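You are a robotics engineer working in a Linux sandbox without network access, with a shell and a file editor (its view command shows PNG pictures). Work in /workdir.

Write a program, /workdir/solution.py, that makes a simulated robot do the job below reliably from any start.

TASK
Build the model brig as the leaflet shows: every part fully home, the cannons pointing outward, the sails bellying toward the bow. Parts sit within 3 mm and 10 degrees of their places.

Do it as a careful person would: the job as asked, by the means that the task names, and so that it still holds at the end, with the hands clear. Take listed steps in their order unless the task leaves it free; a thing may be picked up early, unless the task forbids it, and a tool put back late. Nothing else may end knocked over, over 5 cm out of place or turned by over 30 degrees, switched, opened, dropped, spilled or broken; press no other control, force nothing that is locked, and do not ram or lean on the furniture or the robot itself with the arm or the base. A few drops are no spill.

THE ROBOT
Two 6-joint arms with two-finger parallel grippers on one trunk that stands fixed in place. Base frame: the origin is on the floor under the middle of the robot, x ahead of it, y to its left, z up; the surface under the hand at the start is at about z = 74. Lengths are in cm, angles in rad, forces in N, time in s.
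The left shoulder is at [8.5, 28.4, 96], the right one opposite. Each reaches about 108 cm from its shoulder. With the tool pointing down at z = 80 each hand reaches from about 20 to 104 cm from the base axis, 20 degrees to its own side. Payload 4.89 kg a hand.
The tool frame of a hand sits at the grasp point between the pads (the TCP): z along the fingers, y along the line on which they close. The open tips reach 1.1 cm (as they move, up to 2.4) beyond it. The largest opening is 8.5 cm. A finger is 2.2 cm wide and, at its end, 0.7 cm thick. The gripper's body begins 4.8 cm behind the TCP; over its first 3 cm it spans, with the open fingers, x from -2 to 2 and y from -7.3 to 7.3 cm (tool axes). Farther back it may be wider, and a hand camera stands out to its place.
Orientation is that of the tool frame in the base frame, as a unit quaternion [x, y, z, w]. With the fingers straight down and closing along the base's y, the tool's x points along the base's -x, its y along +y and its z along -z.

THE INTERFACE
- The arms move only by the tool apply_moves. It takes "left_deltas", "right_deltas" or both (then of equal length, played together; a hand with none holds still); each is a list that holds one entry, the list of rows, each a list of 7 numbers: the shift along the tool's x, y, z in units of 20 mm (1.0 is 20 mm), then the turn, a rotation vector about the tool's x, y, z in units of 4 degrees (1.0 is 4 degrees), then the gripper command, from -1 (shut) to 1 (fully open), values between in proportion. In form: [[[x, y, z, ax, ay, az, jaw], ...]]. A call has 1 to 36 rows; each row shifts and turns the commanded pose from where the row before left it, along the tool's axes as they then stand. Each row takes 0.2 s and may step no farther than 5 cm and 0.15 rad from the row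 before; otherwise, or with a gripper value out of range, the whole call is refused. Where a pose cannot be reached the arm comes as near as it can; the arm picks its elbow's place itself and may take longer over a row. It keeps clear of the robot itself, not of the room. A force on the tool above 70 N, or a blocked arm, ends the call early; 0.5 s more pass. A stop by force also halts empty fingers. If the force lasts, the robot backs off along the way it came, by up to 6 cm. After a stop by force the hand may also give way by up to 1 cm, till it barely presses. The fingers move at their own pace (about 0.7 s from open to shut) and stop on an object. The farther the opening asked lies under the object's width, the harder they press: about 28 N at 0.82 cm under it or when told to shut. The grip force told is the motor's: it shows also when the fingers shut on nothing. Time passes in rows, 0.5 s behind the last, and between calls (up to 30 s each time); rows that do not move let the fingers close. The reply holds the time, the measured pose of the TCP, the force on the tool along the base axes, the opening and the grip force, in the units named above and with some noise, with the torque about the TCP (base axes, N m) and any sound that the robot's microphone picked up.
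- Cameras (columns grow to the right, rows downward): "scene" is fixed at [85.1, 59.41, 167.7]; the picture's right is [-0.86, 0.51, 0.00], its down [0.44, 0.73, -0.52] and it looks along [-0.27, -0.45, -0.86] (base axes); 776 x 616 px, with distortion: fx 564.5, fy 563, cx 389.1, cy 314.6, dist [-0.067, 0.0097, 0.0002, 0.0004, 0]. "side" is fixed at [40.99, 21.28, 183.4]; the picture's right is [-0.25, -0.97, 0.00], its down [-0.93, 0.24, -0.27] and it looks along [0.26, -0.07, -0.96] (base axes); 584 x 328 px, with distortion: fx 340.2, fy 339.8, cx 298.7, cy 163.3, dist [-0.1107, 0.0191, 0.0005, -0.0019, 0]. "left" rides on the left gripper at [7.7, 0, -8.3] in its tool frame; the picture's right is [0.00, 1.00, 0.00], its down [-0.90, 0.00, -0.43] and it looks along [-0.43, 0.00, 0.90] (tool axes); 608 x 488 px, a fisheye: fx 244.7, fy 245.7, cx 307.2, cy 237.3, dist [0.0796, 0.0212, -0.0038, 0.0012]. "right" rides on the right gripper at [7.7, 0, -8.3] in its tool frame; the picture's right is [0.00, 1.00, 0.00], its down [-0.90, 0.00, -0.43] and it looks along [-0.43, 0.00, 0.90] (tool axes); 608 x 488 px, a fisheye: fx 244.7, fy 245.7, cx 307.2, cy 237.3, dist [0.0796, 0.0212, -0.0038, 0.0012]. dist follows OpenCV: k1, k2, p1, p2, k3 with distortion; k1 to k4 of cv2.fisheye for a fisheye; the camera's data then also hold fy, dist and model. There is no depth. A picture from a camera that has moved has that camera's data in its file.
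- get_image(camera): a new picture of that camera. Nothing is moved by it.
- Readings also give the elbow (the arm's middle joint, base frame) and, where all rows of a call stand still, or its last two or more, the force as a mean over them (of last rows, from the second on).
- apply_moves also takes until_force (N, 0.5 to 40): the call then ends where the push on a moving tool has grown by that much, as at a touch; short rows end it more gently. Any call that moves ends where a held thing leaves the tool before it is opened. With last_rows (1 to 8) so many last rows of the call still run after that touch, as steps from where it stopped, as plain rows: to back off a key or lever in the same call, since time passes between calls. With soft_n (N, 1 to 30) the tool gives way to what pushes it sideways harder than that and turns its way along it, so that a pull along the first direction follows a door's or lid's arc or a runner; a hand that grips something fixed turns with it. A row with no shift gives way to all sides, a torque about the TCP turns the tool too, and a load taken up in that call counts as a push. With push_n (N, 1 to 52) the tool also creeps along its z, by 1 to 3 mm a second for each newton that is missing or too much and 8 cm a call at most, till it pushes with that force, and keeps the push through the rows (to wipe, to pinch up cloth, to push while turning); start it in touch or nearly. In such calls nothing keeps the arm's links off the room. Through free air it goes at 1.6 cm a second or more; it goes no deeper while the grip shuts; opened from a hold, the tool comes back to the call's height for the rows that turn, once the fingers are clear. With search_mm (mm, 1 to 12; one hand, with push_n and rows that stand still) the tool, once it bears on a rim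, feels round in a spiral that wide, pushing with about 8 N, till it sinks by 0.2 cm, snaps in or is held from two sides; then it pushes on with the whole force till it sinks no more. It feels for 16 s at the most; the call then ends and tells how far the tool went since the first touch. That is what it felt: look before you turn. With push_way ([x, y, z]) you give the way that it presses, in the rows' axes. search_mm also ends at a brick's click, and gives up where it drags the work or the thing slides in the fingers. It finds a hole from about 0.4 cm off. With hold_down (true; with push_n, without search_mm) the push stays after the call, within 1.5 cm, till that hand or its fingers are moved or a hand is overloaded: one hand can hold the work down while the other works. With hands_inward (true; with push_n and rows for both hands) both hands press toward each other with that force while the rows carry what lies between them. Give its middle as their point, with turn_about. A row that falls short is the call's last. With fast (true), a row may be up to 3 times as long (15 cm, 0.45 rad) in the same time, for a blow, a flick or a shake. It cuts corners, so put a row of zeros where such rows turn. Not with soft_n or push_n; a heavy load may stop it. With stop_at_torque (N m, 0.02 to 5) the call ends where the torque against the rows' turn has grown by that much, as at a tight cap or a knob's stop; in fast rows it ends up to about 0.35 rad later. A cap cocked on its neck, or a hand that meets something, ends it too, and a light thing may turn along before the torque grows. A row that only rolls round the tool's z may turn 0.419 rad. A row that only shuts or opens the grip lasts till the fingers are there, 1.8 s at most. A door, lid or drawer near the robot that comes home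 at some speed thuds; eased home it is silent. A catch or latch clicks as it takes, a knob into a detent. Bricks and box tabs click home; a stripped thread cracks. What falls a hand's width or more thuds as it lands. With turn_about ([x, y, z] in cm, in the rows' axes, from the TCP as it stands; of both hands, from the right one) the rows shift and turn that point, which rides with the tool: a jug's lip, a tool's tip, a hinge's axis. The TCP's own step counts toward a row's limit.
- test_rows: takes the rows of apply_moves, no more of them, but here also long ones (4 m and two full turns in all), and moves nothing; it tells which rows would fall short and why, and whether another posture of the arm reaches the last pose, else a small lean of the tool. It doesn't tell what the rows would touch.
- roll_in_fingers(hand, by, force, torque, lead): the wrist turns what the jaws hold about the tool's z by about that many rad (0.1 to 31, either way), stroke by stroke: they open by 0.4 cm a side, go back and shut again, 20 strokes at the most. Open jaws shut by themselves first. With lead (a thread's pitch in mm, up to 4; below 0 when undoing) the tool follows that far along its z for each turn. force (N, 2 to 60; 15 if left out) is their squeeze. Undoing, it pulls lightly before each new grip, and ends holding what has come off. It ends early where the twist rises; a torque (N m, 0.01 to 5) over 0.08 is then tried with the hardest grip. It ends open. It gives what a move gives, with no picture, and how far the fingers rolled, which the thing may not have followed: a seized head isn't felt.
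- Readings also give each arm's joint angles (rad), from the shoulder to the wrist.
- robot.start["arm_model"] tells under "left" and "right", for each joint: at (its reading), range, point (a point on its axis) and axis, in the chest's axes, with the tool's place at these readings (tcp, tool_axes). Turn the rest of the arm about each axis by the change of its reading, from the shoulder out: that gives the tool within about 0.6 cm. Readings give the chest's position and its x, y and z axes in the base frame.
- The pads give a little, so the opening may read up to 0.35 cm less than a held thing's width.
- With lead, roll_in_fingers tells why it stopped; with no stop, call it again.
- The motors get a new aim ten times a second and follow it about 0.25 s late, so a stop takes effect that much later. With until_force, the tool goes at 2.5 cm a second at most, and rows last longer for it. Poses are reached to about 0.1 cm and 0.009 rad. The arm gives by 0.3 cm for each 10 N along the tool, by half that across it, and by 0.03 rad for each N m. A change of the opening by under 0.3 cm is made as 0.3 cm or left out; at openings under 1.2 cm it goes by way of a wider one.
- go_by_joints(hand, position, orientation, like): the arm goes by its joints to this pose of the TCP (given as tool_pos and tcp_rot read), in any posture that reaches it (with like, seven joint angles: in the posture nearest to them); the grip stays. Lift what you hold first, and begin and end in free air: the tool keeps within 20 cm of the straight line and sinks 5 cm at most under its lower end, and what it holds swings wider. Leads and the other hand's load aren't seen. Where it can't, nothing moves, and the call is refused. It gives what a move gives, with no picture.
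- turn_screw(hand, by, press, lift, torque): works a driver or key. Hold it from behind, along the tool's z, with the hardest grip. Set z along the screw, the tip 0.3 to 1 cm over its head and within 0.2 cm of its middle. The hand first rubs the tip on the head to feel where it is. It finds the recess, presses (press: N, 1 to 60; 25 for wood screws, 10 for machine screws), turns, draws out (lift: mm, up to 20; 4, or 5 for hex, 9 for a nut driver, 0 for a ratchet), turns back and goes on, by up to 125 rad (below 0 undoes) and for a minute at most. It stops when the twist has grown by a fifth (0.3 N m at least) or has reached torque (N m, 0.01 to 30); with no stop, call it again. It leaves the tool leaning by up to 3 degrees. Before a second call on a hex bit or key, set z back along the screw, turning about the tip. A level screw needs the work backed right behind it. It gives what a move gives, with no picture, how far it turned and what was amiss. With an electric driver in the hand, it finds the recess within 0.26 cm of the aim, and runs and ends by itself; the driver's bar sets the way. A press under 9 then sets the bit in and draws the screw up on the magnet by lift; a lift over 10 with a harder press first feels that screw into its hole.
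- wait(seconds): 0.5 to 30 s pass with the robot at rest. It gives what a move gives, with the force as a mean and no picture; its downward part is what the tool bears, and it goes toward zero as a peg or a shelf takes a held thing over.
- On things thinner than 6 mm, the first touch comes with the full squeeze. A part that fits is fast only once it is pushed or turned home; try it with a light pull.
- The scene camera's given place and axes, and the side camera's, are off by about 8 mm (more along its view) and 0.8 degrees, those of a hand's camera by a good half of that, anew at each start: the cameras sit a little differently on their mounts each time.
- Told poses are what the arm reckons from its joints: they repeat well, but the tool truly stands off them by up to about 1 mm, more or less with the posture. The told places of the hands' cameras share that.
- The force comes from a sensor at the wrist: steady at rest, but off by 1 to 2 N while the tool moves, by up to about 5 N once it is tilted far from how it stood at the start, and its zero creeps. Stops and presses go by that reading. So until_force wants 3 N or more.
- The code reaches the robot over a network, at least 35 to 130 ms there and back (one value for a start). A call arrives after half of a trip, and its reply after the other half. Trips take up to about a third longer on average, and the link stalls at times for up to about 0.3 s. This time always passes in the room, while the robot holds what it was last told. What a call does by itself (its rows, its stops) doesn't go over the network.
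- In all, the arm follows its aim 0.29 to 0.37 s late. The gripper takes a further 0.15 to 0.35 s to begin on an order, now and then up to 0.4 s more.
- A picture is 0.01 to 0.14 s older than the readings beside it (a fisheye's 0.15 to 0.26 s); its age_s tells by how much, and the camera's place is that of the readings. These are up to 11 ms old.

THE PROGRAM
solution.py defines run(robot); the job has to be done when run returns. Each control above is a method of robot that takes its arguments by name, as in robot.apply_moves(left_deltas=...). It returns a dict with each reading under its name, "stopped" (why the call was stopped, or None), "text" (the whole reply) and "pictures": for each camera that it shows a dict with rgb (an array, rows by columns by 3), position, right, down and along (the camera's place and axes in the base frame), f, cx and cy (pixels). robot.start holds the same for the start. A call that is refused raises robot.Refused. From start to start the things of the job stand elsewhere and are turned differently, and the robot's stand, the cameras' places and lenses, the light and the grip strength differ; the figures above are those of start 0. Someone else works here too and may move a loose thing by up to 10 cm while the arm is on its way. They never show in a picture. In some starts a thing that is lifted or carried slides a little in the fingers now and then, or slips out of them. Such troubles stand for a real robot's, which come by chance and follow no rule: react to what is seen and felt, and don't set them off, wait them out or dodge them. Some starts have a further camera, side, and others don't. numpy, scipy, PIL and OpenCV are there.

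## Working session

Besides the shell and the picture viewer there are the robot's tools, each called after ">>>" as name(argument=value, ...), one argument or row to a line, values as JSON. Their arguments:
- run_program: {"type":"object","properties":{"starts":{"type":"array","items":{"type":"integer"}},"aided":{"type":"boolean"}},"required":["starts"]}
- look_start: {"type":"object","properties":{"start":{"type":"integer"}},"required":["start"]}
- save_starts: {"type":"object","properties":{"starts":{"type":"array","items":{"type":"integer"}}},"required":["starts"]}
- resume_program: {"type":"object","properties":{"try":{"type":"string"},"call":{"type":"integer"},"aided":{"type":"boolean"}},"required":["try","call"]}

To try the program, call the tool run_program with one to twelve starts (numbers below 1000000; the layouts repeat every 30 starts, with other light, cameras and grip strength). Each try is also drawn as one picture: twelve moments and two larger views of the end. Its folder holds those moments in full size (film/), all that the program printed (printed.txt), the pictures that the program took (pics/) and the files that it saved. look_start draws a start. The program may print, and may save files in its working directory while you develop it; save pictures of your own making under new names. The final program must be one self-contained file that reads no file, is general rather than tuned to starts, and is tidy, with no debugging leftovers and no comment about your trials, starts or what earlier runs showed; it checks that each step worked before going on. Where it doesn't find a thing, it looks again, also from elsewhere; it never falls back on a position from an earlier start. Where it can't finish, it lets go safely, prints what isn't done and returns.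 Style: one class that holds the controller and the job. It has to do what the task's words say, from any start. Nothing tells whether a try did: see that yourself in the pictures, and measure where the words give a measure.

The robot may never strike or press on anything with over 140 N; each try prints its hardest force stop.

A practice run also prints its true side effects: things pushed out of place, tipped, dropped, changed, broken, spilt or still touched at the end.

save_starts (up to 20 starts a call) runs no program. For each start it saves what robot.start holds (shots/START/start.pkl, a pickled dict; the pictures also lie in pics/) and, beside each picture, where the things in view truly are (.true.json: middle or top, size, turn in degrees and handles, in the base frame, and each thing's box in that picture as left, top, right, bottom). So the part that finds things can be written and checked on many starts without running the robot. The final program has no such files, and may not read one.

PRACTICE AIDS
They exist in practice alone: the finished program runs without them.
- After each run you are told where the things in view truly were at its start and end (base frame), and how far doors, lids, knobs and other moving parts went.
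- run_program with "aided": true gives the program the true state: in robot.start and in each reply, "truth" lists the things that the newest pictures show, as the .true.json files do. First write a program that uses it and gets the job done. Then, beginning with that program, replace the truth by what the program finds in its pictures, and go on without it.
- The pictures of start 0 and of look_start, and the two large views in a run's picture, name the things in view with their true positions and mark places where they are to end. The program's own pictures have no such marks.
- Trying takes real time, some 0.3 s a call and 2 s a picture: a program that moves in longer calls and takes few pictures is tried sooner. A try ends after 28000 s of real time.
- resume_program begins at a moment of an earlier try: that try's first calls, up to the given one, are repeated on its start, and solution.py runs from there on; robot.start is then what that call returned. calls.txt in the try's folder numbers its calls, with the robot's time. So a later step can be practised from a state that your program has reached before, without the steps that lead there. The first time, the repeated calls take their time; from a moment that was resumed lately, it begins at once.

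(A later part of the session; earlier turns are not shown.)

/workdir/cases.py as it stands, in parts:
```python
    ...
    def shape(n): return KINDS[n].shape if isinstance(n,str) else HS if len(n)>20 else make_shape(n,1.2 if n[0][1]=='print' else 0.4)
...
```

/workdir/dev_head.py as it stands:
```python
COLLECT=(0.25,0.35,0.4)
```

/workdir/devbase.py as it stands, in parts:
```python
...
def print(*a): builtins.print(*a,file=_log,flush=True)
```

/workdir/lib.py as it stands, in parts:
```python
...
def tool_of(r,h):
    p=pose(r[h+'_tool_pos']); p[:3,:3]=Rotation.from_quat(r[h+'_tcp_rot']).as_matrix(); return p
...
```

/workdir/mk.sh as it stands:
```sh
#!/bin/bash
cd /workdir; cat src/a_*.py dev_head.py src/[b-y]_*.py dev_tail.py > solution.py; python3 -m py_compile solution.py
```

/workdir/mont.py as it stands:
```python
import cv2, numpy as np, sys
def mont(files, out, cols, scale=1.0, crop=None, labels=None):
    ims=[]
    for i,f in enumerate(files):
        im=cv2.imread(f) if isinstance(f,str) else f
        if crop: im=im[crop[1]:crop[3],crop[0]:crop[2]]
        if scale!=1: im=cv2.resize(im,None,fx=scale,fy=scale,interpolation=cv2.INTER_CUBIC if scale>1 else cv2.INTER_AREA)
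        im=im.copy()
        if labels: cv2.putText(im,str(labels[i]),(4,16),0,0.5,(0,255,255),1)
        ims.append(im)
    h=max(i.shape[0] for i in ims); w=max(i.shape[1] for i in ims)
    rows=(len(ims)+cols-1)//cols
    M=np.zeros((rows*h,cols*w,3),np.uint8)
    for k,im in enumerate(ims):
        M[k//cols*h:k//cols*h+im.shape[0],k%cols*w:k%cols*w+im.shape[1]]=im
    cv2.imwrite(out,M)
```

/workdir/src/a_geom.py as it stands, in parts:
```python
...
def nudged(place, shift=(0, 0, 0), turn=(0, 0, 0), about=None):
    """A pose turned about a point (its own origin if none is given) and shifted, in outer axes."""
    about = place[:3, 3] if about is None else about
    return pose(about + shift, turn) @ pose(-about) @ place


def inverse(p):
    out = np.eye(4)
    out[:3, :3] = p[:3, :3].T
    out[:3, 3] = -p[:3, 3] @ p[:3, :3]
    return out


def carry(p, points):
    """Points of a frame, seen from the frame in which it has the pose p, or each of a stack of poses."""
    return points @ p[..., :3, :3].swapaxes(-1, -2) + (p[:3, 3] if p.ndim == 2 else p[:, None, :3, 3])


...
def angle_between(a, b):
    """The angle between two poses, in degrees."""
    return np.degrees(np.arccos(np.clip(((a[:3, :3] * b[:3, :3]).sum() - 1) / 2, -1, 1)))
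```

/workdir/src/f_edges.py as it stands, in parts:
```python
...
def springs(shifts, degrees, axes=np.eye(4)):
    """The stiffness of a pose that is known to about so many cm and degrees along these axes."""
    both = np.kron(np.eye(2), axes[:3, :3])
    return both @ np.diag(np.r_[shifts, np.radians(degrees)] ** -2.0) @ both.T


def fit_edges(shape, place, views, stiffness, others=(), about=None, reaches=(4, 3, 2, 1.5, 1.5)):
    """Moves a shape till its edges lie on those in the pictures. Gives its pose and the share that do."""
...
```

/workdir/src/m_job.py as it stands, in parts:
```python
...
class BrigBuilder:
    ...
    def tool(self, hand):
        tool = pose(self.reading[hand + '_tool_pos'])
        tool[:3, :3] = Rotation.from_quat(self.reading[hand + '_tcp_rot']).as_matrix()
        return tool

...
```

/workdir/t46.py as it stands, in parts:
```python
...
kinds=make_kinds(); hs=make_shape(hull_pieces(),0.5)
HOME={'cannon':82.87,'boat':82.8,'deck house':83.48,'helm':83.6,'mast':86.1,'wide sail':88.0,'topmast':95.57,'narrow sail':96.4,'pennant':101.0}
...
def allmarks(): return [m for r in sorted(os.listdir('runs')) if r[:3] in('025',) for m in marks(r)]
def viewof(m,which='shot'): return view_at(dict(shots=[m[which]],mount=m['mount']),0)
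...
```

```bash
cd /workdir && cat src/p_plan.py dev_tail.py t46.py
```

```text
    # ---- choosing a grip

    def seat_place(self, seat):
        return self.hull.place @ seat.offset

    def opening_at(self, hand, tool, width, thing, extras, margin):
        """The first of these extra openings with which the fingers get to the tool's pose and away; else None."""
        if min(self.room(hand, nudged(tool, up * Z), width, skip=[thing]) for up in (0, 2.5)) < margin:
            return None
        for extra in extras:
            if width + extra <= FULL_OPENING and all(
                    self.room(hand, tool @ pose(-back * Z), width + extra, skip=[thing]) > need
                    for back, need in ((0, 0.14), (1.2, 0.2), (3, 0.3), (6, 0.6))):
                return width + extra
        return None

    def plan(self, thing, start, goals, rise=2.0, ceiling=POOR_GRIP):
        """The best hand and grip to take a part from start to one of the goals, with `rise` of room above it."""
        kind, options = thing.kind, []
        grips = grips_of(kind)
        picks = start @ grips.tools

        def awkward(tools):
            tilt = np.degrees(np.arccos(np.clip(-tools[:, 2, 2], -1, 1)))
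            corners = carry(tools, grips.tips)
            low = (corners[..., 2] - self.floor(corners)).min(1)
            return np.where((tilt < 68) & (low > 0.12), (tilt / 40) ** 1.5 + 0.1 * (low < 0.25), np.inf)

        holding = grips.costs + 1.5 * (grips.tools[:, :3, 0] @ kind.eye_side < -0.1) + 0.5 * awkward(picks)
        for g, goal in enumerate(goals):
            costs = holding + awkward(goal @ grips.tools)
            options += [(costs[i], g, i) for i in np.flatnonzero(costs < ceiling)]

        @functools.cache
        def strain(hand, g, i):
            tool, up = (picks[i], kind.depth + 1) if g is None else (goals[g] @ grips.tools[i], rise)
            postures = [arm_posture(hand, p) for p in (tool, nudged(tool, up * Z), tool @ pose(-6 * Z))]
            if not all(postures) or max(abs(p.roll) for p in postures) > 2.85:
                return np.inf
            spare = min(p.spare for p in postures)
            failures = sum(g is None and by == hand and angle_between(tool, other) < 25 for by, other in kind.failed)
            return np.inf if spare < 1.2 else 1 / spare + 0.02 * abs(postures[0].roll) + 0.6 * failures

        @functools.cache
        def opening(hand, g, i):
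            tool, extras = (picks[i], (1.6, 0.8)) if g is None else (goals[g] @ grips.tools[i], (0.9, 0.5))
            return self.opening_at(hand, tool, grips.widths[i], thing, extras, 0.12 if ceiling <= GOOD_GRIP else 0.05)

        best = None
        for cost, g, i in sorted(options):
            if best and cost >= best.cost - 0.12:
                break
            for hand in HANDS:
                limit = (best.cost if best else ceiling) - cost - strain(hand, None, i)
                if (limit > 0 and grip_fits(kind, i) and strain(hand, g, i) < limit
                        and opening(hand, None, i) and opening(hand, g, i)):
                    best = Record(cost=cost + strain(hand, None, i) + strain(hand, g, i), thing=thing, hand=hand,
                                  tool=grips.tools[i], width=grips.widths[i], index=g, goal=goals[g], seat=None,
                                  opening=opening(hand, None, i), release=opening(hand, g, i))
        return best

    def plan_seating(self, thing, start, seats, ceiling):
        """The best plan that takes a part from start straight into one of these seats."""
        choices = [(seat, variant) for seat in seats for variant in thing.kind.variants]
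        plan = self.plan(thing, start, [self.seat_place(seat) @ variant for seat, variant in choices],
                         thing.kind.depth + 2, ceiling)
        if plan:
            plan.seat, plan.variant = choices[plan.index]
        return plan

    def free_places(self, thing):
        """Poses in which a part could be laid on the barest spot of the mat that both hands reach."""
        spots = carry(self.mat, level_grid((0, 0), 2 * MAT_HALF - 9, 1.5, 0).reshape(-1, 3))
        apart = KDTree(self.obstacles([thing])[:, :2]).query(spots[:, :2])[0]
        spot = spots[(np.minimum(apart, thing.shape.radius + 7) - 0.06 * norm(spots - (55, 0, MAT_TOP))).argmax()]
        return [pose(spot) @ spin(Z, yaw) @ rest.place
                for rest in rests_of(thing.kind) if not rest.stand for yaw in range(0, 360, 45)]

    def plan_relay(self, thing, seats):
        """The first move for a part that no good grip takes straight to a seat: mostly, to lay it otherwise."""
        places = self.free_places(thing)
        for ceiling in (GOOD_GRIP, POOR_GRIP):
            ready = [place for place in places if self.plan_seating(thing, place, seats, ceiling - 0.3)]
            plan = self.plan_seating(thing, thing.place, seats, ceiling) or self.plan(thing, thing.place, ready)
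            if plan:
                return plan
        while places:
            plan = self.plan(thing, thing.place, places)
            if not plan or self.plan(thing, places.pop(plan.index), ready):
                return plan
        return None

    def plan_clearing(self, thing):
        """A plan that takes a loose neighbour out of a part's way."""
        for other in sorted(self.loose(), key=lambda other: norm(other.place[:3, 3] - thing.place[:3, 3])):
            if other is not thing and not other.rest.stand and norm(other.place[:3, 3] - thing.place[:3, 3]) < 10:
                plan = self.plan(other, other.place, self.free_places(other))
                if plan:
                    return plan
        return None

    def plan_stroke(self, thing, start, shift):
        """A hand and its first pose for a stroke of the shut fingers along the bench that meets this part alone."""
        for lean, toward, yaw in itertools.product((0, 25, 45), range(0, 360, 45), range(-135, 181, 45)):
            tool = spin(Z, toward) @ spin(Y, lean) @ spin(Z, yaw - toward) @ DOWN
            tool[:3, 3] = *start[:2], self.floor(start) + 0.3 + 0.02 * lean
            tool = tool @ pose(-tip_of(0) * Z)
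            checks = [(tool @ pose(-back * Z), []) for back in (0, 1.5, 3, 6)]
            checks += [(nudged(tool, third / 3 * shift), [thing]) for third in (1, 2, 3)]
            for hand in HANDS * (lean > 0 or toward == 0):
                if all(self.room(hand, p, 0, skip=skip) > 0.15 for p, skip in checks):
                    return Record(hand=hand, tool=tool, shift=shift)
        return None

    def plan_push(self, thing):
        """A stroke that pushes a part toward the open; None if there is none."""
        cloud, centre = carry(thing.place, thing.shape.cloud), carry(thing.place, thing.rest.centre)
        others, level = KDTree(self.obstacles([thing])[:, :2]), self.floor(centre)

        def apart(shift):
            return others.query((cloud + shift)[:, :2], distance_upper_bound=8)[0].min(initial=8)

        shifts = [carry(spin(Z, heading), far * X) for far in (5, 2.5) for heading in range(0, 360, 15)]
        shifts = [shift for shift in shifts if min(apart(0.3 * shift), apart(shift)) >= min(apart(0), 2)
                  and self.floor(centre + shift) <= level and over_mat(self.mat, centre + shift, (-2, 15))]
        for shift in sorted(shifts, key=lambda shift: -apart(shift)):
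            way = unit(shift)
            line = cloud[abs((cloud - centre) @ np.cross(Z, way)) < 1.4]
            plan = self.plan_stroke(thing, centre + (((line - centre) @ way).min() - 1.6) * way, shift + way)
            if plan:
                return plan
        return None

    def next_move(self, seats):
        """The best plan toward filling one of these seats, with what lies on the ship first; None if there is none."""
        parts = self.loose(seats[0].kind)
        plans = list(filter(None, [self.plan_relay(part, seats) for part in parts if is_aloft(part)]))
        # The hand can bring a fallen sail to the aft mast only, so the fore mast is rigged first.
        seats = seats[:1] if seats[0].kind.stand else seats
        plans = plans or list(filter(None, [self.plan_seating(part, part.place, seats, GOOD_GRIP) for part in parts]))
        if plans:
            return min(plans, key=lambda plan: plan.cost)
        detours = itertools.chain((self.plan_relay(part, seats) for part in parts), map(self.plan_clearing, parts))
        return next(filter(None, detours), None)


import pickle, time, builtins, traceback
np.set_printoptions(precision=2, suppress=True, linewidth=200)
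_log = open('log.txt', 'w')
def log(*a): builtins.print(*[round(float(x), 3) if isinstance(x, (float, np.floating)) else x for x in a], file=_log, flush=True)
NAMES={'ship cannon':'cannon','ship boat':'boat','ship helm':'helm','thick mast':'mast'}
def truth_place(x):
    n=NAMES.get(x['name'],x['name']); c=x['centre']; z=x['foot_top_z'][0]; p=pose((c[0],c[1],z))@spin(Z,x['yaw'])
    if n=='cannon': p=p@spin(Z,180)@pose((0,-0.75,0))
    if n=='pennant': p=p@pose((-1.3,0,0))
    if 'sail' in n:
        p=p@pose((-0.8,0,0)); p[2,3]=x['foot_top_z'][1]-1.72
    return n,p
def brief(p): return f'{p[:3,3]} {np.degrees(turn_of(p)).round(1)}'

class Spy:
    def __init__(s, robot): s.r=robot; s.start=robot.start; s.Refused=robot.Refused; s.n=0; s.shots=[]; s.cases=[]; s.truth={}; s.last=robot.start; s.keep(robot.start); s.t=0
    def keep(s, r):
        for x in r.get('truth') or []: s.truth[x['name'],tuple(x['centre'])]=x
    def apply_moves(s, **k):
        r=s.r.apply_moves(**k); s.n+=1; h='left' if 'left_deltas' in k else 'right'; s.last=r
        o={a:b for a,b in k.items() if 'deltas' not in a and a!='push_way'}
        log(f"  [{s.n}] t={r['clock']:.0f}",h[0],len(k[h+'_deltas'][0]),o or '',np.array(r[h+'_tool_pos']),'F',r[h+'_contact_force'],'w',r[h+'_grip_width'],(r['stopped'] or '')[:150])
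        for k2 in r:
            if 'sound' in k2 or 'heard' in k2: log('SOUND',k2,r[k2])
        return r
    def get_image(s, camera):
        r=s.r.get_image(camera=camera); s.n+=1; s.keep(r)
        p=dict(r['pictures'][camera]); p['cam']=camera; p['last']={k:v for k,v in s.last.items() if k not in('pictures','arm_model','truth')}; p['truth']=r.get('truth'); p['n']=s.n
        p['rgb']=cv2.imencode('.png',p['rgb'],[cv2.IMWRITE_PNG_COMPRESSION,1])[1]
        s.shots.append(p); log(f'  [{s.n}] picture',len(s.shots)-1,camera)
        return r

def show(x): return brief(x) if isinstance(x,np.ndarray) and x.shape==(4,4) else x
def about(t): return f'{t.kind.name} {brief(t.place)} up {t.place[2,2]:.2f} sc {t.score:.0f} sh {t.share:.2f} {"sure" if t.sure else "UNSURE"}'
class Dev(BrigBuilder):
    def note(self,*a): log(*map(show,a))
    def snap(self,hand):
        v=super().snap(hand); v.n=len(self.robot.shots)-1; s=self.robot.shots[-1]
        s['world']=[(t.kind.name if t.kind else 'hull' if t is self.hull else None,t.place.copy(),t.loose) for t in self.things]
        s['load']=self.load[hand] and (self.load[hand].kind.name,self.load[hand].grip.copy())
        return v
    def refit_load(self,hand,view):
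        a=self.load[hand].grip; super().refit_load(hand,view); b=self.load[hand].grip
        log('refit_load',0,'shift',b[:3,3]-a[:3,3],'turn',np.degrees(turn_of(b@inverse(a))))
    def discover(self,views,ground,kind=None):
        m=[k.name for k in self.missing()]
        self.robot.cases.append(dict(views=[v.n for v in views],low=ground.low,high=ground.high,kind=kind and kind.name,missing=m,mat=self.mat,world=[(t.kind.name if t.kind else t.shape.pieces,t.place) for t in self.things]))
        f=super().discover(views,ground,kind); log('DISCOVER',len(views),'views, case',len(self.robot.cases)-1,'views, missing',m if len(m)<9 else len(m),'cpu',time.process_time())
        for t in f: log('   found',about(t))
        return f
    def forget_gone(self,views):
        g=super().forget_gone(views)
        if g: log('GONE',[about(t) for t in g])
        return g
    def carry_out(self,p):
        x=p.thing; log('=====',x.kind.name,'SEAT' if p.seat else 'RELAY',brief(x.place),p.hand,'cost',p.cost,'w',p.width,p.opening,p.release,'tool',brief(p.tool),'cpu',time.process_time())
        self.seating=bool(p.seat); ok=super().carry_out(p)
        if not ok: log('FAILED',x.kind.name)
        return ok
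    def go(self,hand,goal):
        x=self.load[hand]
        if 'DROP' in globals() and x and self.seating and x.kind.name not in self.dropped:
            self.dropped.add(x.kind.name); poses=self.route(hand,goal)
            if poses and self.rng.random()<DROP:
                n=max(2,int(len(poses)*self.rng.uniform(*WHEN))); self.follow(hand,poses[:n])
                log('DROPPING',x.kind.name,'rel hull',(self.tool(hand)@x.grip-self.hull.place)[:3,3]); self.set_jaw(hand,x.width+2.5); self.set_jaw(hand,0); return False
        return super().go(hand,goal)
    def mark(self,hand,place,stage):
        self.snap(hand); self.robot.shots[-1].update(stage=stage,seat=place.copy()); x=self.load[hand]
        g=(inverse(place)@self.tool(hand)@x.grip)[2,3]; log('MARK',stage,g); return g
    def push_home(self,hand,place,search):
        if 'COLLECT' not in globals(): return super().push_home(hand,place,search)
        x,up=self.load[hand],place[:3,2]; mode='plain'
        if not hasattr(x,'spoilt'):
            x.spoilt=1; mode=self.rng.choice(['plain','search','press'],p=COLLECT if x.kind.depth<1 else (0.5,0.4,0.1))
            if mode!='plain':
                a=self.rng.normal()*0.5+self.rng.choice([0,np.pi]); t=self.tool(hand); r=self.rng.uniform(0.12,0.25)
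                d=r*(np.cos(a)*unit(np.cross(t[:3,1],up))+np.sin(a)*t[:3,1]*(mode=='search')); log('SPOIL',mode,d); self.settle_at(hand,nudged(t,d),up)
        g=(inverse(place)@self.tool(hand)@x.grip)[2,3]
        self.move(hand,nudged(self.tool(hand),-(g+0.5)*up),0.1+x.kind.depth/20,until_force=6); g=self.mark(hand,place,'touch')
        if g>0.2 and mode!='press' and self.holds(hand): self.press(hand,-up,12,search_mm=3); g=self.mark(hand,place,'searched')
        if self.holds(hand): self.press(hand,-up,15); self.press(hand,-up,2); g=self.mark(hand,place,'pushed')
        return mode!='press' and g<max(0.25,x.kind.depth-0.6)
    def push_free(self,thing):
        log('PUSH_FREE',about(thing)); ok=super().push_free(thing); log('PUSHED_FREE',ok,brief(thing.place)); return ok
    def step_out(self,hand):
        ok=super().step_out(hand); log('STEP_OUT',ok); return ok
    def route(self,hand,goal):
        r=super().route(hand,goal)
        if not r: log('NO ROUTE',hand,brief(goal))
        return r
for _n in ('examine','rescan','sweep','refind_ship','set_down','inspect'):
    def _f(self,*a,_n=_n,**k): log(_n.upper()); return getattr(BrigBuilder,_n)(self,*a,**k)
    setattr(Dev,_n,_f)
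def run(robot):
    spy=Spy(robot); d=Dev(spy)
    if 'SKIP' in globals():
        d.inspect=lambda:0; fill=d.fill
        d.fill=lambda seats: seats[0].kind.name in SKIP or fill(seats[:1] if 'ONE' in globals() else seats)
    d.dropped=set(); d.rng=np.random.default_rng(int(1000*sum(robot.start['left_tool_pos']))+int(robot.start['pictures']['left']['rgb'].sum()))
    if 'DROP' in globals():
        fill0=d.fill; d.inspect=lambda:0
        def fill1(seats):
            ok=fill0(seats)
            if not ok: log('STEP FAILED',seats[0].kind.name)
            return ok or not seats[0].kind.stand and not seats[0].under
        d.fill=fill1
    try: d.build()
    except Exception: log(traceback.format_exc()); raise
    finally:
        for i in range(0,len(spy.shots),60): pickle.dump(spy.shots[i:i+60],open(f'shots{i//60:02d}.pkl','wb'))
        pickle.dump(dict(shots=[],cases=spy.cases,mount=d.mount,hull=d.hull.place,mat=d.mat,truth=list(spy.truth.values())),open('shots.pkl','wb')); log('cpu',time.process_time())
from devlib import *
import re,os,collections
kinds=make_kinds(); hs=make_shape(hull_pieces(),0.5)
HOME={'cannon':82.87,'boat':82.8,'deck house':83.48,'helm':83.6,'mast':86.1,'wide sail':88.0,'topmast':95.57,'narrow sail':96.4,'pennant':101.0}
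np.set_printoptions(precision=2)
def marks(r):
    f=f'runs/{r}/marks.pkl'
    if not os.path.exists(f):
        D=loadrun(r); out=[]; before=None
        for i,s in enumerate(D['shots']):
            if s['load'] and 'stage' not in s: before=i
            if 'stage' in s:
                n,g=s['load']; at=carry(tool_of(s['last'],s['cam'])@g,kinds[n].shape.middle)
                T=[x for x in s['truth'] if NAMES.get(x['name'],x['name'])==n and norm(np.array(x['centre'])-at)<2.5]
                out.append(dict(run=r[-2:],i=i,name=n,shot=s,before=D['shots'][before],mount=D['mount'],truth=T[0] if T else None))
        pickle.dump(out,open(f,'wb'))
    return pickle.load(open(f,'rb'))
def allmarks(): return [m for r in sorted(os.listdir('runs')) if r[:3] in('025',) for m in marks(r)]
def viewof(m,which='shot'): return view_at(dict(shots=[m[which]],mount=m['mount']),0)
if __name__=='__main__':
    rows=collections.defaultdict(list)
    for m in allmarks():
        s=m['shot']; g=(inverse(s['seat'])@tool_of(s['last'],s['cam'])@s['load'][1])[2,3]; t=m['truth']
        if s['stage']=='touch': rows[m['name']].append([m['run']])
        rows[m['name']][-1].append((s['stage'][0],g,t['centre'][2]-HOME[m['name']] if t else np.nan,t['tilt'] if t else -1))
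    for k,v in rows.items():
        print(k,len(v))
        for row in v:
            if any(abs(x[1])>0.15 or x[2]>0.12 or x[3]>3 for x in row[1:]): print('  ',row[0],' | '.join(f'{a} {g:.2f} true {z:.1f} tilt {t}' for a,g,z,t in row[1:]))
```

```bash
cd /workdir && cat src/d_arm.py devlib.py t45.py; python3 t46.py
```

```text
# ------------------------------------------------------------------------------- the arms

CAMERA = np.array([7.7, 0, -8.3])
DOWN = np.diag([-1.0, 1, -1, 1])
FULL_OPENING = 8.5
GOOD_GRIP, POOR_GRIP = 2.6, 7.0


def tip_of(opening):
    """How far the fingertips reach beyond the TCP."""
    return np.sqrt(5.75 ** 2 - (opening / 2 - 0.57) ** 2) - 3.3


def hand_solid(opening):
    """Fingers, gripper, wrist, the camera and the casing opposite it, in the tool's frame."""
    return _hand_solid(round(float(np.clip(opening, 0, FULL_OPENING)), 1))


@functools.lru_cache(maxsize=None)
def _hand_solid(opening):
    y, z = opening / 2, tip_of(opening)
    pad = [(1.1, y, z), (1.1, y + 0.75, z), (1.1, y, z - 3.75), (1.1, y + 0.75, z - 3.75)]
    back = [(0.8, y + 0.75, z - 0.6), (0.8, y + 1.3, z - 2.2), (0.8, y + 1.4, z - 4), (0.8, y + 0.6, z - 4)]
    links = [(1.95, y + 0.5, z - 4.2), (1.95, y + 1.6, z - 3.7), (1.95, y + 3.2, z - 4.6), (1.95, y + 3.2, z - 5.7),
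             (1.95, 0.6, -8), (1.95, 6.2 + y / 4, -7.5), (1.95, 5.5, -10.5)]
    fingers = [mirrored(piece, X) * (1, side, 1) for piece in (pad, back, links) for side in (1, -1)]
    body = np.vstack([box(4, 4, -4.8, -4.8), lathe([(-7.5, 3.9), (-14, 4.1)], sides=8)])
    camera = np.vstack([box(4.2, 4.4, -11.5, -9.0, 8.4), box(2, 4.4, -7.9, -7.9, 9.0), box(2, 4, -13.5, -11, 3.5)])
    casing = np.vstack([box(3, 4, -13.3, -7.8, -4.6), box(1, 1.2, -17.5, -17.5, -4.7)])
    solid = make_solid(fingers + [body, lathe([(-14, 4.4), (-30, 4.8)], sides=8), camera, casing])
    solid.screen = make_solid(fingers + [body])
    return solid


def arm_posture(hand, tool):
    """The elbow, the wrist's two joints, the hand's roll and the reach to spare.

    None if the pose is out of reach or brings the wrist too near the trunk.
    """
    side = 1 if hand == 'right' else -1
    base, along = np.array([6.0, -42.0 * side, 96.0]), tool[:3, 2]
    wrist = tool[:3, 3] - 24.2 * along
    x, y, _ = wrist - base
    if np.hypot(x, y) < 25:
        return None
    azimuth = np.arctan2(y, x) - side * np.arcsin(13.4 / np.hypot(x, y))
    outward, left = np.array([np.cos(azimuth), np.sin(azimuth), 0]), np.array([-np.sin(azimuth), np.cos(azimuth), 0])
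    link = np.cross(along, left)
    if norm(link) < 0.4:
        return None
    link = unit(link)
    bend = wrist - 10 * link - 13.4 * side * left
    span = norm(bend - base)
    roll = np.arctan2(tool[:3, 1] @ link, -tool[:3, 0] @ link)
    if not 25 < span < 81.2 or abs(roll) > 2.98 or link @ outward < -0.3:
        return None
    if any(x < 22 and z < 89.5 for x, _, z in (bend, wrist - 10 * link, wrist)):
        return None
    rise = np.arctan2(bend[2] - base[2], (bend - base) @ outward)
    rise += np.arccos((span ** 2 + 42.5 ** 2 - 39.2 ** 2) / (2 * 42.5 * span))
    elbow = base + 42.5 * (np.cos(rise) * outward + np.sin(rise) * Z)
    return Record(joints=np.array([elbow, bend, wrist - 10 * link, wrist]), roll=roll, spare=81.7 - span)


def grips_of(kind):
    """The ways to hold a part: the tool's pose in its frame, the width and how poor the hold is."""
    if kind.grips is None:
        tools, widths, costs = [], [], []
        for axis, width, middle, breadth, height, reluctance in kind.faces:
            a, b = np.meshgrid(*[np.linspace(-0.9, 0.9, 9)] * 2)
            up = X if axis[2] else Z
            patch = a.reshape(-1, 1) * breadth * np.cross(axis, up) + b.reshape(-1, 1) * height * up
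            ample = min(4 * breadth * height, 2.2 * min(2 * breadth, 2.2))
            for tilt, sense in itertools.product(range(0, 360, 15), (1, -1)):
                frame = pose(middle)
                frame[:3, :3] = spin(axis, tilt)[:3, :3] @ np.c_[np.cross(up, sense * axis), sense * axis, -up]
                x, _, z = (patch @ frame[:3, :3]).T
                for aside, reach in itertools.product((0, 0.25, -0.25, 0.5, -0.5, 0.9, -0.9),
                                                      (-0.4, -0.15, 0.1, 0.35, 0.6, 0.9, 1.2)):
                    area = np.mean((abs(x - aside) < 1.1) & (z < reach)) * 4 * breadth * height
                    if area > min(0.8, 0.7 * ample) and reach < z.max() + 0.45:
                        tools.append(frame @ pose((aside, 0, reach - tip_of(width))))
                        widths.append(width)
                        costs.append(reluctance + 1.2 * (1 - min(area / ample, 1)) + 0.4 * abs(aside) - 0.02 * reach)
        tips = [box(2.2, width + 1.5, tip_of(width), tip_of(width))[::2] for width in widths]
        kind.grips = Record(tools=np.array(tools), widths=np.array(widths), costs=np.array(costs), tips=np.array(tips),
                            fits={})
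    return kind.grips


def grip_fits(kind, i):
    """Whether the fingers get to this grip without touching the rest of the part."""
    grips = kind.grips
    if i not in grips.fits:
        cloud = carry(inverse(grips.tools[i]), kind.shape.cloud)
        solid = hand_solid(grips.widths[i] + 0.6)
        grips.fits[i] = all(distance(solid, cloud + back * Z).min() > 0.1 for back in (0, 1.5))
    return grips.fits[i]


def between(start, end, stride, winding=0):
    """Poses from start to end, at most a row apart; the hand rolls `winding` more full turns."""
    tilt = swing(start[:3, 2], end[:3, 2])
    rest = inverse(tilt @ start) @ end
    roll, tilt = np.arctan2(rest[1, 0], rest[0, 0]) + 2 * np.pi * winding, turn_of(tilt)
    shift = end[:3, 3] - start[:3, 3]
    count = int(max(norm(shift) / stride, np.hypot(roll, norm(tilt)) / 0.14)) + 1
    return [nudged(start, t * shift, t * tilt) @ pose(turn=t * roll * Z) for t in np.arange(1, count + 1) / count]


def aiming(target, away, yaw, tilt):
    """The tool's pose that has its camera look at a target from so far, leaning by `tilt` degrees."""
    tool = spin(Z, yaw) @ DOWN @ spin(Y, -tilt)
    return pose(target - carry(tool, CAMERA + away * Z)) @ tool


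from lib import *
NAMES={'ship cannon':'cannon','ship boat':'boat','ship helm':'helm','thick mast':'mast'}
def all_truth(k):
    out={}
    for f in glob.glob(f'/workdir/shots/{k}/pics/*.true.json'):
        for x in json.load(open(f))['things']: out[x['name'],tuple(x['centre'])]=x
    return list(out.values())
def truth_place(x):
    n=NAMES.get(x['name'],x['name']); c=x['centre']; z=x['foot_top_z'][0]; p=pose((c[0],c[1],z))@spin(Z,x['yaw'])
    if n=='cannon': p=p@spin(Z,180)@pose((0,-0.75,0))
    if n=='pennant': p=p@pose((-1.3,0,0))
    if 'sail' in n:
        p=p@pose((-0.8,0,0)); p[2,3]=x['foot_top_z'][1]-1.72
    return n,p
def fake_world(b,tr):
    b.mat=Record(place=b.hull.place@pose((1.5,-4.5,-7.3)),half=np.array([44,18.]))
    for x in tr:
        n,p=truth_place(x); k=b.kinds[n]
        if x['tilt']>10: 
            b.add(Record(kind=None,shape=make_shape([(box(5,5,0,3),'red')],0.5),place=p,loose=False)); continue
        b.add(Record(kind=k,shape=k.shape,place=p,loose=True,resting=True))
        if k.stand: b.add(Record(kind=None,shape=k.stand.shape,place=p@k.stand.place,loose=False))
    b.add(Record(kind=None,shape=make_shape([(box(0.2,70,0,30),'white')],1.0),place=pose(b.hull.place[:3,3]+(15,-5,-8))@spin(Y,30),loose=False))
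from devlib import *
import fin,re,collections,os
kinds=make_kinds(); hs=make_shape(hull_pieces(),0.5); SEATS=[s for st in make_seats(kinds) for s in st]
np.set_printoptions(precision=2)
def ends(r):
    if os.path.exists(f'runs/{r}/log.txt'):
        D=loadrun(r); L=open(f'runs/{r}/log.txt').read()
        ids=[int(x) for x in re.findall(r'picture (\d+)',L.split('INSPECT')[1].split('shows')[0])]
        return [view_at(D,i) for i in ids],[p for n,p,_ in D['shots'][ids[-1]]['world'] if n=='hull'][0]
    P=fin.pics(r); M,hull=fin.mounts(P)
    if r=='024_start98': hull=nudged(hull,(0.08,-3.8,0)); P=P[:-3] if 0 else P
    return [fin.view(p,M[p['cam']]) for p in P[-3:]],hull
if __name__=='__main__':
  R=collections.defaultdict(list)
  for r in sys.argv[1:]:
    V,hull=ends(r); W=[(s.kind.shape,hull@s.offset) for s in SEATS]
    for i,s in enumerate(SEATS):
        oth=[(hs,hull)]+W[:i]+W[i+1:]; seat=W[i][1]
        p,sh=fit_edges(s.kind.shape,seat,V,springs([0.3]*3,[8]*3),oth); d=inverse(seat)@p
        m=carry(d,s.kind.shape.middle)-s.kind.shape.middle
        t=Record(shape=s.kind.shape,place=seat)
        R[s.kind.name].append([norm(m[:2]),m[2],np.degrees(np.arccos(min(d[2,2],1))),abs(np.degrees(turn_of(d)[2])),sh,likeness(t,V,oth+[W[i]]),int(r[-2:])])
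  for k,v in R.items():
    v=np.array(v); print(k,len(v))
    for j,n in enumerate(('lat','dz','tilt','yaw','share','like')):
        o=np.argsort(v[:,j]); print(f'   {n:6s} med {np.median(v[:,j]):.2f}',' low',*[f'{v[i,j]:.2f}({v[i,6]:.0f})' for i in o[:4] if n in('dz','share','like')],' high',*[f'{v[i,j]:.2f}({v[i,6]:.0f})' for i in o[-4:] if n not in('share','like')])
cannon 35
   64 t 0.52 true 0.5 tilt 0 | s -0.02 true 0.0 tilt 0 | p -0.02 true 0.0 tilt 0
   64 t 0.54 true 0.5 tilt 0 | s -0.00 true 0.0 tilt 0 | p -0.00 true 0.0 tilt 0
   64 t 0.51 true 0.5 tilt 0 | p 0.42 true 0.4 tilt 0
   75 t 0.46 true 0.4 tilt 0 | p -0.02 true 0.0 tilt 0
   75 t 0.34 true 0.0 tilt 6 | s 0.16 true 0.0 tilt 1 | p 0.14 true 0.0 tilt 0
   75 t 0.62 true 0.6 tilt 0 | s -0.01 true 0.0 tilt 0 | p -0.01 true 0.0 tilt 0
   78 t 0.23 true 0.0 tilt 1 | p 0.14 true 0.0 tilt 0
   78 t 0.44 true 0.4 tilt 1 | p -0.05 true 0.0 tilt 0
   78 t 0.45 true 0.5 tilt 0 | p -0.09 true 0.2 tilt 1
   78 t 0.19 true 0.5 tilt 0 | p -0.20 true 0.1 tilt 0
   78 t 0.49 true 0.5 tilt 0 | s -0.06 true 0.0 tilt 0 | p -0.07 true 0.0 tilt 0
   89 t 0.65 true 0.6 tilt 1 | p 0.06 true 0.0 tilt 1
   89 t 0.58 true 0.6 tilt 0 | s -0.04 true 0.0 tilt 0 | p -0.04 true 0.0 tilt 0
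   89 t 0.58 true 0.6 tilt 0 | p 0.58 true 0.6 tilt 0
   89 t 0.48 true 0.5 tilt 1 | p -0.06 true 0.0 tilt 0
   92 t 0.32 true 0.5 tilt 1 | s -0.18 true 0.0 tilt 1 | p -0.21 true 0.0 tilt 0
   98 t 0.40 true 0.5 tilt 1 | s -0.07 true 0.0 tilt 1 | p -0.09 true 0.0 tilt 1
   98 t 0.64 true 0.5 tilt 1 | s 0.04 true 0.0 tilt 0 | p 0.04 true 0.0 tilt 0
   98 t 0.51 true 0.5 tilt 0 | p 0.26 true 0.2 tilt 1
boat 8
   75 t 0.56 true 0.6 tilt 1 | s 0.14 true 0.3 tilt 12 | p 0.11 true 0.3 tilt 12
   78 t 0.37 true 0.5 tilt 5 | s 0.19 true 0.4 tilt 16 | p -0.02 true 0.3 tilt 11
   89 t 0.49 true 0.5 tilt 1 | p -0.14 true 0.0 tilt 0
   89 t 0.42 true 0.5 tilt 1 | s -0.13 true 0.0 tilt 0 | p -0.13 true 0.0 tilt 0
   98 t 0.57 true 0.6 tilt 0 | p 0.26 true 0.3 tilt 10
deck house 9
   75 t 0.55 true 0.6 tilt 1 | p 0.49 true 0.6 tilt 1
   75 t 0.43 true 0.5 tilt 0 | s -0.17 true 0.0 tilt 0 | p -0.18 true 0.0 tilt 0
   78 t 0.45 true 0.3 tilt 8 | p 0.19 true 0.3 tilt 8
   92 t 0.50 true 0.6 tilt 0 | p 0.44 true 0.6 tilt 1
helm 7
   64 t 0.47 true 0.6 tilt 1 | s -0.07 true 0.1 tilt 0 | p -0.07 true 0.0 tilt 0
   78 t 0.57 true 0.6 tilt 0 | s -0.08 true 0.1 tilt 0 | p -0.23 true 0.1 tilt 0
   89 t 0.53 true 0.6 tilt 0 | p 0.51 true 0.6 tilt 0
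   98 t 0.56 true 0.7 tilt 0 | s -0.04 true 0.1 tilt 0 | p -0.04 true 0.1 tilt 0
mast 15
   64 t 2.06 true 2.2 tilt 1 | s 1.96 true 2.2 tilt 1 | p 1.97 true 2.2 tilt 1
   64 t 1.72 true 1.9 tilt 0 | s -0.31 true 0.0 tilt 1 | p -0.31 true 0.0 tilt 1
   75 t 1.93 true 2.0 tilt 1 | s -0.14 true 0.0 tilt 1 | p -0.14 true 0.0 tilt 2
   78 t 1.87 true 1.9 tilt 0 | s -0.26 true 0.0 tilt 1 | p -0.26 true 0.0 tilt 1
   78 t 2.29 true 2.2 tilt 1 | s 2.04 true 2.2 tilt 1 | p 2.03 true 2.2 tilt 1
   89 t 2.06 true 2.2 tilt 1 | p 2.06 true 2.2 tilt 1
   89 t 1.85 true 2.0 tilt 1 | s -0.15 true 0.0 tilt 1 | p -0.15 true 0.0 tilt 1
   89 t 2.04 true 2.2 tilt 0 | s -0.12 true 0.0 tilt 1 | p -0.13 true 0.0 tilt 0
   92 t 1.81 true 2.0 tilt 0 | s -0.18 true 0.0 tilt 0 | p -0.19 true 0.0 tilt 0
   98 t 1.82 true 2.0 tilt 1 | s -0.17 true 0.0 tilt 0 | p -0.17 true 0.0 tilt 0
   98 t 0.16 true 0.0 tilt 0 | p 0.16 true 0.0 tilt 0
wide sail 12
   78 t -0.01 true 0.0 tilt 0 | p -0.19 true 0.0 tilt 1
   89 t -0.14 true 0.0 tilt 1 | p -0.18 true 0.0 tilt 1
topmast 15
   78 t 0.41 true 0.0 tilt 0 | p 0.39 true -0.1 tilt 1
   78 t 0.39 true 0.0 tilt 0 | s 0.24 true -0.1 tilt 1 | p 0.25 true -0.1 tilt 2
   78 t 0.26 true -0.1 tilt 0 | s 0.16 true -0.1 tilt 1 | p 0.16 true -0.1 tilt 1
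   92 t 1.15 true 1.2 tilt 0 | s -0.06 true 0.0 tilt 1 | p -0.07 true -0.1 tilt 1
   98 t 1.22 true 1.4 tilt 1 | p 1.22 true 1.3 tilt 1
   98 t -0.18 true -0.1 tilt 0 | p -0.18 true -0.1 tilt 0
   98 t 0.54 true 0.0 tilt 1 | s 0.44 true -0.1 tilt 1 | p 0.46 true -0.1 tilt 1
narrow sail 15
   64 t -0.18 true 0.0 tilt 1 | p -0.18 true 0.0 tilt 1
   64 t -0.15 true 0.0 tilt 1 | p -0.16 true 0.0 tilt 1
   75 t -0.16 true 0.0 tilt 1 | p -0.17 true 0.0 tilt 0
   75 t 2.84 true 3.0 tilt 1 | p 2.85 true 3.0 tilt 1
   75 t -0.17 true 0.0 tilt 1 | p -0.17 true 0.0 tilt 0
   78 t -0.11 true 0.0 tilt 1 | p -0.21 true 0.0 tilt 1
   78 t -0.08 true 0.0 tilt 1 | p -0.47 true 0.0 tilt 0
   89 t -0.19 true 0.0 tilt 1 | p -0.20 true 0.0 tilt 1
   89 t 2.91 true 3.0 tilt 1 | s 2.85 true 3.0 tilt 1 | p 2.87 true 3.0 tilt 0
   92 t -0.18 true 0.0 tilt 1 | p -0.19 true 0.0 tilt 1
   98 t 2.91 true 3.0 tilt 1 | s 2.85 true 2.9 tilt 1 | p 2.88 true 3.0 tilt 1
pennant 13
```

```bash
cd /workdir && : > dev_head.py && ./mk.sh && cat lib.py && cat > t47.py <<'E'
from t46 import *
import time
def others_of(m,which='shot'):
    return [(hs if n=='hull' else kinds[n].shape,p) for n,p,_ in m[which]['world'] if n]
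def foot_gap(kind,seat,place):
    c=kind.shape.pieces[0][0]; c=c[c[:,2]<1e-6]
    return carry(inverse(seat)@place,c)[:,2]
if __name__=='__main__':
  for m in sorted(allmarks(),key=lambda m:m['name']):
    if m['name'] not in sys.argv[1:]: continue
    s=m['shot']; k=kinds[m['name']]; tool=tool_of(s['last'],s['cam']); g=s['load'][1]; v=viewof(m); t=m['truth']; oth=others_of(m)
    seat=min((s['seat']@x for x in k.variants),key=lambda p:angle_between(p,tool@g)); pads=carry(tool,1.5*Z)
    t0=time.time()
    a,sa=fit_edges(k.shape,tool@g,[v],springs((0.1,0.04,0.02),(0.4,1,1),tool),oth,about=pads)
    b,sb=fit_edges(k.shape,seat,[v],springs((0.08,0.08,0.02),(0.4,1,1),tool),oth,about=pads)
    fits=[]
    for tip in range(-16,17,4):
        p,sh=fit_edges(k.shape,nudged(tool@g,0*X,np.radians(tip)*tool[:3,1],pads),[v],springs((0.15,0.04,0.05),(0.4,3,1),tool),oth,about=pads); fits.append((sh,tip,p))
    sc,_,c=max(fits,key=lambda f:f[0])
    def d(p): q=inverse(seat)@p; return f'{q[2,3]:5.2f} x{(carry(p,k.shape.middle)-carry(seat,k.shape.middle))@tool[:3,0]:5.2f} t{np.degrees(np.arccos(min(1,q[2,2]))):4.1f}'
    print(m['run'],f"{m['i']:3d}",m['name'][:6],s['stage'][0],f"true {t['centre'][2]-HOME[m['name']] if t else np.nan:4.1f} {t['tilt'] if t else -1:2d} | grip",d(tool@g),f'| fit {sa:.2f}',d(a),f'| home {sb:.2f}',d(b),f'| tip {sc:.2f}',d(c),f'{time.time()-t0:.1f}')
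E
python3 t47.py boat "deck house"
```

```text
import glob,pickle,json,time,sys
exec(''.join(open(f).read() for f in sorted(glob.glob('/workdir/src/[a-y]_*.py'))))
from mont import mont
np.set_printoptions(precision=3,suppress=True,linewidth=160)
def load(run): return pickle.load(open(f'/workdir/runs/{run}/shots.pkl','rb'))
def tool_of(r,h):
    p=pose(r[h+'_tool_pos']); p[:3,:3]=Rotation.from_quat(r[h+'_tcp_rot']).as_matrix(); return p
def overlay(v,items,size=300,half=None,flip=False,centre=None):
    uvs=[project(v,carry(pl,outline(sh,carry(inverse(pl),v.pose[:3,3]))[0])) for sh,pl in items]
    uv=uvs[0] if len(uvs) and len(uvs[0]) else np.array([[300.,240]])
    c=(uv.min(0)+uv.max(0))/2 if centre is None else np.array(centre); h=half or (uv.max(0)-uv.min(0)).max()/2+8; s=size/2/h*(-1 if flip else 1)
    im=cv2.warpAffine(np.ascontiguousarray(v.rgb[...,::-1]),np.array([[s,0,size/2-s*c[0]],[0,s,size/2-s*c[1]]]),(size,size),flags=cv2.INTER_CUBIC)
    for u in uvs:
        for q in (u-c)*s+size/2: cv2.circle(im,tuple(np.round(q).astype(int)),0,(255,0,255),1)
    return im
def loadrun(run):
    D=pickle.load(open(f'/workdir/runs/{run}/shots.pkl','rb'))
    for f in sorted(glob.glob(f'/workdir/runs/{run}/shots[0-9]*.pkl')): D['shots']+=pickle.load(open(f,'rb'))
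    return D
def view_at(D,i,mount=None):
    s=dict(D['shots'][i]); s['rgb']=cv2.imdecode(s['rgb'],1); h=s['cam']; r=s['last']; o=HANDS[h=='left']
    v=make_view(s,D['mount'][h] if mount is None else mount,[(hand_solid(r[h+'_grip_width']).screen,tool_of(r,h)),(hand_solid(r[o+'_grip_width']),tool_of(r,o))])
    v.tool=tool_of(r,h); v.s=s; return v
64  55 boat t true  0.0  0 | grip -0.03 x 0.00 t 0.2 | fit 0.75 -0.02 x 0.03 t 0.3 | home 0.76  0.00 x 0.06 t 0.1 | tip 0.76 -0.00 x 0.05 t 0.2 0.2
64  56 boat p true  0.0  0 | grip -0.05 x-0.01 t 0.2 | fit 0.73 -0.04 x 0.01 t 0.5 | home 0.74  0.01 x 0.05 t 0.2 | tip 0.74  0.01 x 0.06 t 0.1 0.2
75  57 boat t true  0.6  1 | grip  0.56 x-0.17 t 0.2 | fit 0.52  0.57 x-0.18 t 0.7 | home 0.29  0.00 x-0.11 t 0.2 | tip 0.55  0.63 x-0.13 t 0.5 0.2
75  58 boat s true  0.3 12 | grip  0.14 x-0.24 t 0.8 | fit 0.33  0.15 x-0.25 t 1.1 | home 0.41  0.00 x-0.16 t 1.4 | tip 0.57  0.30 x-0.47 t12.7 0.2
75  59 boat p true  0.3 12 | grip  0.11 x-0.23 t 0.9 | fit 0.35  0.12 x-0.28 t 0.9 | home 0.40 -0.00 x-0.11 t 1.2 | tip 0.60  0.26 x-0.47 t12.7 0.2
78  60 boat t true  0.5  5 | grip  0.37 x 0.04 t 0.4 | fit 0.57  0.38 x 0.04 t 3.4 | home 0.34 -0.01 x 0.14 t 0.6 | tip 0.63  0.46 x 0.12 t 5.0 0.2
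78  61 boat s true  0.4 16 | grip  0.19 x-0.11 t 0.6 | fit 0.34  0.19 x-0.08 t 1.7 | home 0.28  0.00 x-0.01 t 0.4 | tip 0.53  0.33 x 0.01 t14.6 0.2
78  62 boat p true  0.3 11 | grip -0.02 x 0.02 t 0.7 | fit 0.36 -0.01 x 0.03 t 0.4 | home 0.36  0.01 x 0.02 t 0.7 | tip 0.53  0.13 x 0.09 t 9.9 0.2
89  57 boat t true  0.5  1 | grip  0.49 x-0.11 t 0.4 | fit 0.67  0.50 x-0.04 t 0.4 | home 0.29  0.00 x 0.01 t 1.1 | tip 0.69  0.53 x-0.02 t 0.2 0.2
89  58 boat p true  0.0  0 | grip -0.14 x-0.12 t 0.4 | fit 0.61 -0.12 x-0.14 t 1.5 | home 0.67  0.01 x-0.02 t 0.4 | tip 0.66 -0.05 x-0.07 t 0.9 0.2
89  60 boat t true  0.5  1 | grip  0.42 x-0.00 t 0.2 | fit 0.65  0.43 x 0.03 t 0.1 | home 0.34  0.01 x-0.09 t 0.4 | tip 0.69  0.49 x 0.08 t 0.6 0.2
89  61 boat s true  0.0  0 | grip -0.13 x-0.07 t 0.3 | fit 0.63 -0.11 x-0.07 t 1.4 | home 0.66  0.01 x 0.03 t 0.5 | tip 0.66 -0.03 x-0.01 t 0.8 0.2
89  62 boat p true  0.0  0 | grip -0.13 x-0.07 t 0.3 | fit 0.63 -0.11 x-0.08 t 1.4 | home 0.66  0.01 x 0.02 t 0.5 | tip 0.65 -0.05 x-0.03 t 1.0 0.2
92  51 boat t true  0.0  1 | grip -0.02 x-0.01 t 0.3 | fit 0.62 -0.00 x 0.02 t 0.2 | home 0.62  0.01 x 0.03 t 0.1 | tip 0.63  0.04 x 0.05 t 0.2 0.2
92  52 boat p true  0.0  0 | grip -0.06 x-0.02 t 0.3 | fit 0.67 -0.04 x-0.02 t 0.4 | home 0.68  0.01 x 0.02 t 0.0 | tip 0.69  0.02 x 0.04 t 0.3 0.2
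98  58 boat t true  0.6  0 | grip  0.57 x 0.20 t 0.3 | fit 0.63  0.58 x 0.16 t 0.4 | home 0.29  0.01 x-0.01 t 0.2 | tip 0.64  0.61 x 0.19 t 0.1 0.2
98  59 boat p true  0.3 10 | grip  0.26 x 0.14 t 0.4 | fit 0.44  0.26 x 0.20 t 0.2 | home 0.40  0.01 x 0.02 t 1.2 | tip 0.57  0.32 x 0.22 t 9.1 0.2
98  61 boat t true  0.0  1 | grip -0.04 x-0.05 t 0.2 | fit 0.56 -0.04 x-0.06 t 0.3 | home 0.56  0.01 x-0.02 t 0.2 | tip 0.57 -0.01 x-0.03 t 0.3 0.2
98  62 boat p true  0.0  0 | grip -0.08 x-0.02 t 0.3 | fit 0.56 -0.07 x-0.03 t 1.0 | home 0.58 -0.00 x 0.02 t 0.6 | tip 0.57 -0.05 x-0.02 t 1.2 0.2
64  60 deck h t true  0.0  0 | grip -0.09 x 0.05 t 0.3 | fit 0.71 -0.09 x 0.04 t 0.5 | home 0.70 -0.03 x 0.09 t 0.6 | tip 0.73 -0.09 x 0.04 t 0.5 0.2
64  61 deck h p true  0.0  0 | grip -0.09 x 0.05 t 0.3 | fit 0.72 -0.09 x 0.04 t 0.5 | home 0.70 -0.03 x 0.09 t 0.5 | tip 0.71 -0.08 x 0.05 t 0.5 0.2
75  68 deck h t true  0.6  1 | grip  0.55 x-0.27 t 0.2 | fit 0.67  0.56 x-0.30 t 0.2 | home 0.12 -0.00 x 0.10 t 0.5 | tip 0.68  0.57 x-0.29 t 0.2 0.2
75  69 deck h p true  0.6  1 | grip  0.49 x-0.28 t 0.2 | fit 0.66  0.52 x-0.31 t 0.7 | home 0.24  0.01 x-0.23 t 0.8 | tip 0.66  0.54 x-0.29 t 0.7 0.2
75  71 deck h t true  0.5  0 | grip  0.43 x 0.04 t 0.6 | fit 0.64  0.45 x 0.06 t 0.5 | home 0.26  0.01 x 0.05 t 1.6 | tip 0.64  0.47 x 0.07 t 0.6 0.3
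75  72 deck h s true  0.0  0 | grip -0.17 x-0.13 t 1.1 | fit 0.62 -0.13 x-0.19 t 0.9 | home 0.67 -0.00 x-0.08 t 0.8 | tip 0.67 -0.06 x-0.13 t 1.0 0.2
75  73 deck h p true  0.0  0 | grip -0.18 x-0.13 t 1.2 | fit 0.62 -0.14 x-0.17 t 1.0 | home 0.66 -0.01 x-0.05 t 0.8 | tip 0.66 -0.07 x-0.11 t 1.0 0.2
78  69 deck h t true  0.3  8 | grip  0.45 x-0.02 t 0.2 | fit 0.35  0.44 x-0.06 t 0.9 | home 0.39  0.00 x-0.02 t 1.9 | tip 0.61  0.33 x-0.10 t 8.2 0.2
78  70 deck h p true  0.3  8 | grip  0.19 x-0.08 t 0.1 | fit 0.41  0.22 x-0.25 t 3.7 | home 0.40  0.01 x-0.07 t 1.8 | tip 0.64  0.26 x-0.21 t 8.4 0.2
78  72 deck h t true  0.0  0 | grip -0.05 x-0.03 t 0.2 | fit 0.62 -0.04 x 0.00 t 0.1 | home 0.60 -0.00 x 0.03 t 0.3 | tip 0.62 -0.02 x 0.01 t 0.1 0.2
78  73 deck h p true  0.0  0 | grip -0.09 x-0.05 t 0.0 | fit 0.59 -0.07 x-0.01 t 0.2 | home 0.58 -0.00 x 0.04 t 0.5 | tip 0.60 -0.05 x 0.01 t 0.3 0.2
89  66 deck h t true  0.0  0 | grip -0.03 x-0.03 t 0.3 | fit 0.66 -0.04 x-0.01 t 0.3 | home 0.65 -0.02 x 0.01 t 0.4 | tip 0.66 -0.07 x-0.02 t 0.2 0.3
89  67 deck h p true  0.0  0 | grip -0.04 x-0.03 t 0.3 | fit 0.64 -0.06 x-0.02 t 0.4 | home 0.64 -0.03 x 0.00 t 0.5 | tip 0.64 -0.07 x-0.03 t 0.4 0.3
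92  59 deck h t true  0.6  0 | grip  0.50 x 0.13 t 0.2 | fit 0.67  0.51 x 0.11 t 0.5 | home 0.30  0.00 x-0.02 t 0.5 | tip 0.67  0.52 x 0.11 t 0.5 0.2
92  60 deck h p true  0.6  1 | grip  0.44 x 0.11 t 0.1 | fit 0.69  0.45 x 0.11 t 1.3 | home 0.33  0.01 x-0.05 t 0.5 | tip 0.69  0.46 x 0.12 t 1.5 0.3
92  62 deck h t true  0.0  0 | grip -0.11 x-0.08 t 0.1 | fit 0.71 -0.09 x-0.05 t 0.2 | home 0.75 -0.02 x-0.01 t 0.5 | tip 0.74 -0.07 x-0.04 t 0.3 0.2
92  63 deck h p true  0.0  0 | grip -0.11 x-0.09 t 0.3 | fit 0.71 -0.09 x-0.06 t 0.2 | home 0.75 -0.02 x-0.01 t 0.4 | tip 0.72 -0.07 x-0.04 t 0.3 0.2
98  66 deck h t true  0.0  0 | grip -0.00 x 0.03 t 0.1 | fit 0.57 -0.00 x 0.06 t 0.1 | home 0.58 -0.00 x 0.05 t 0.1 | tip 0.58 -0.00 x 0.05 t 0.0 0.3
98  67 deck h p true  0.0  0 | grip -0.02 x 0.02 t 0.1 | fit 0.60 -0.01 x 0.04 t 0.2 | home 0.61 -0.00 x 0.05 t 0.2 | tip 0.61 -0.00 x 0.05 t 0.3 0.2
```

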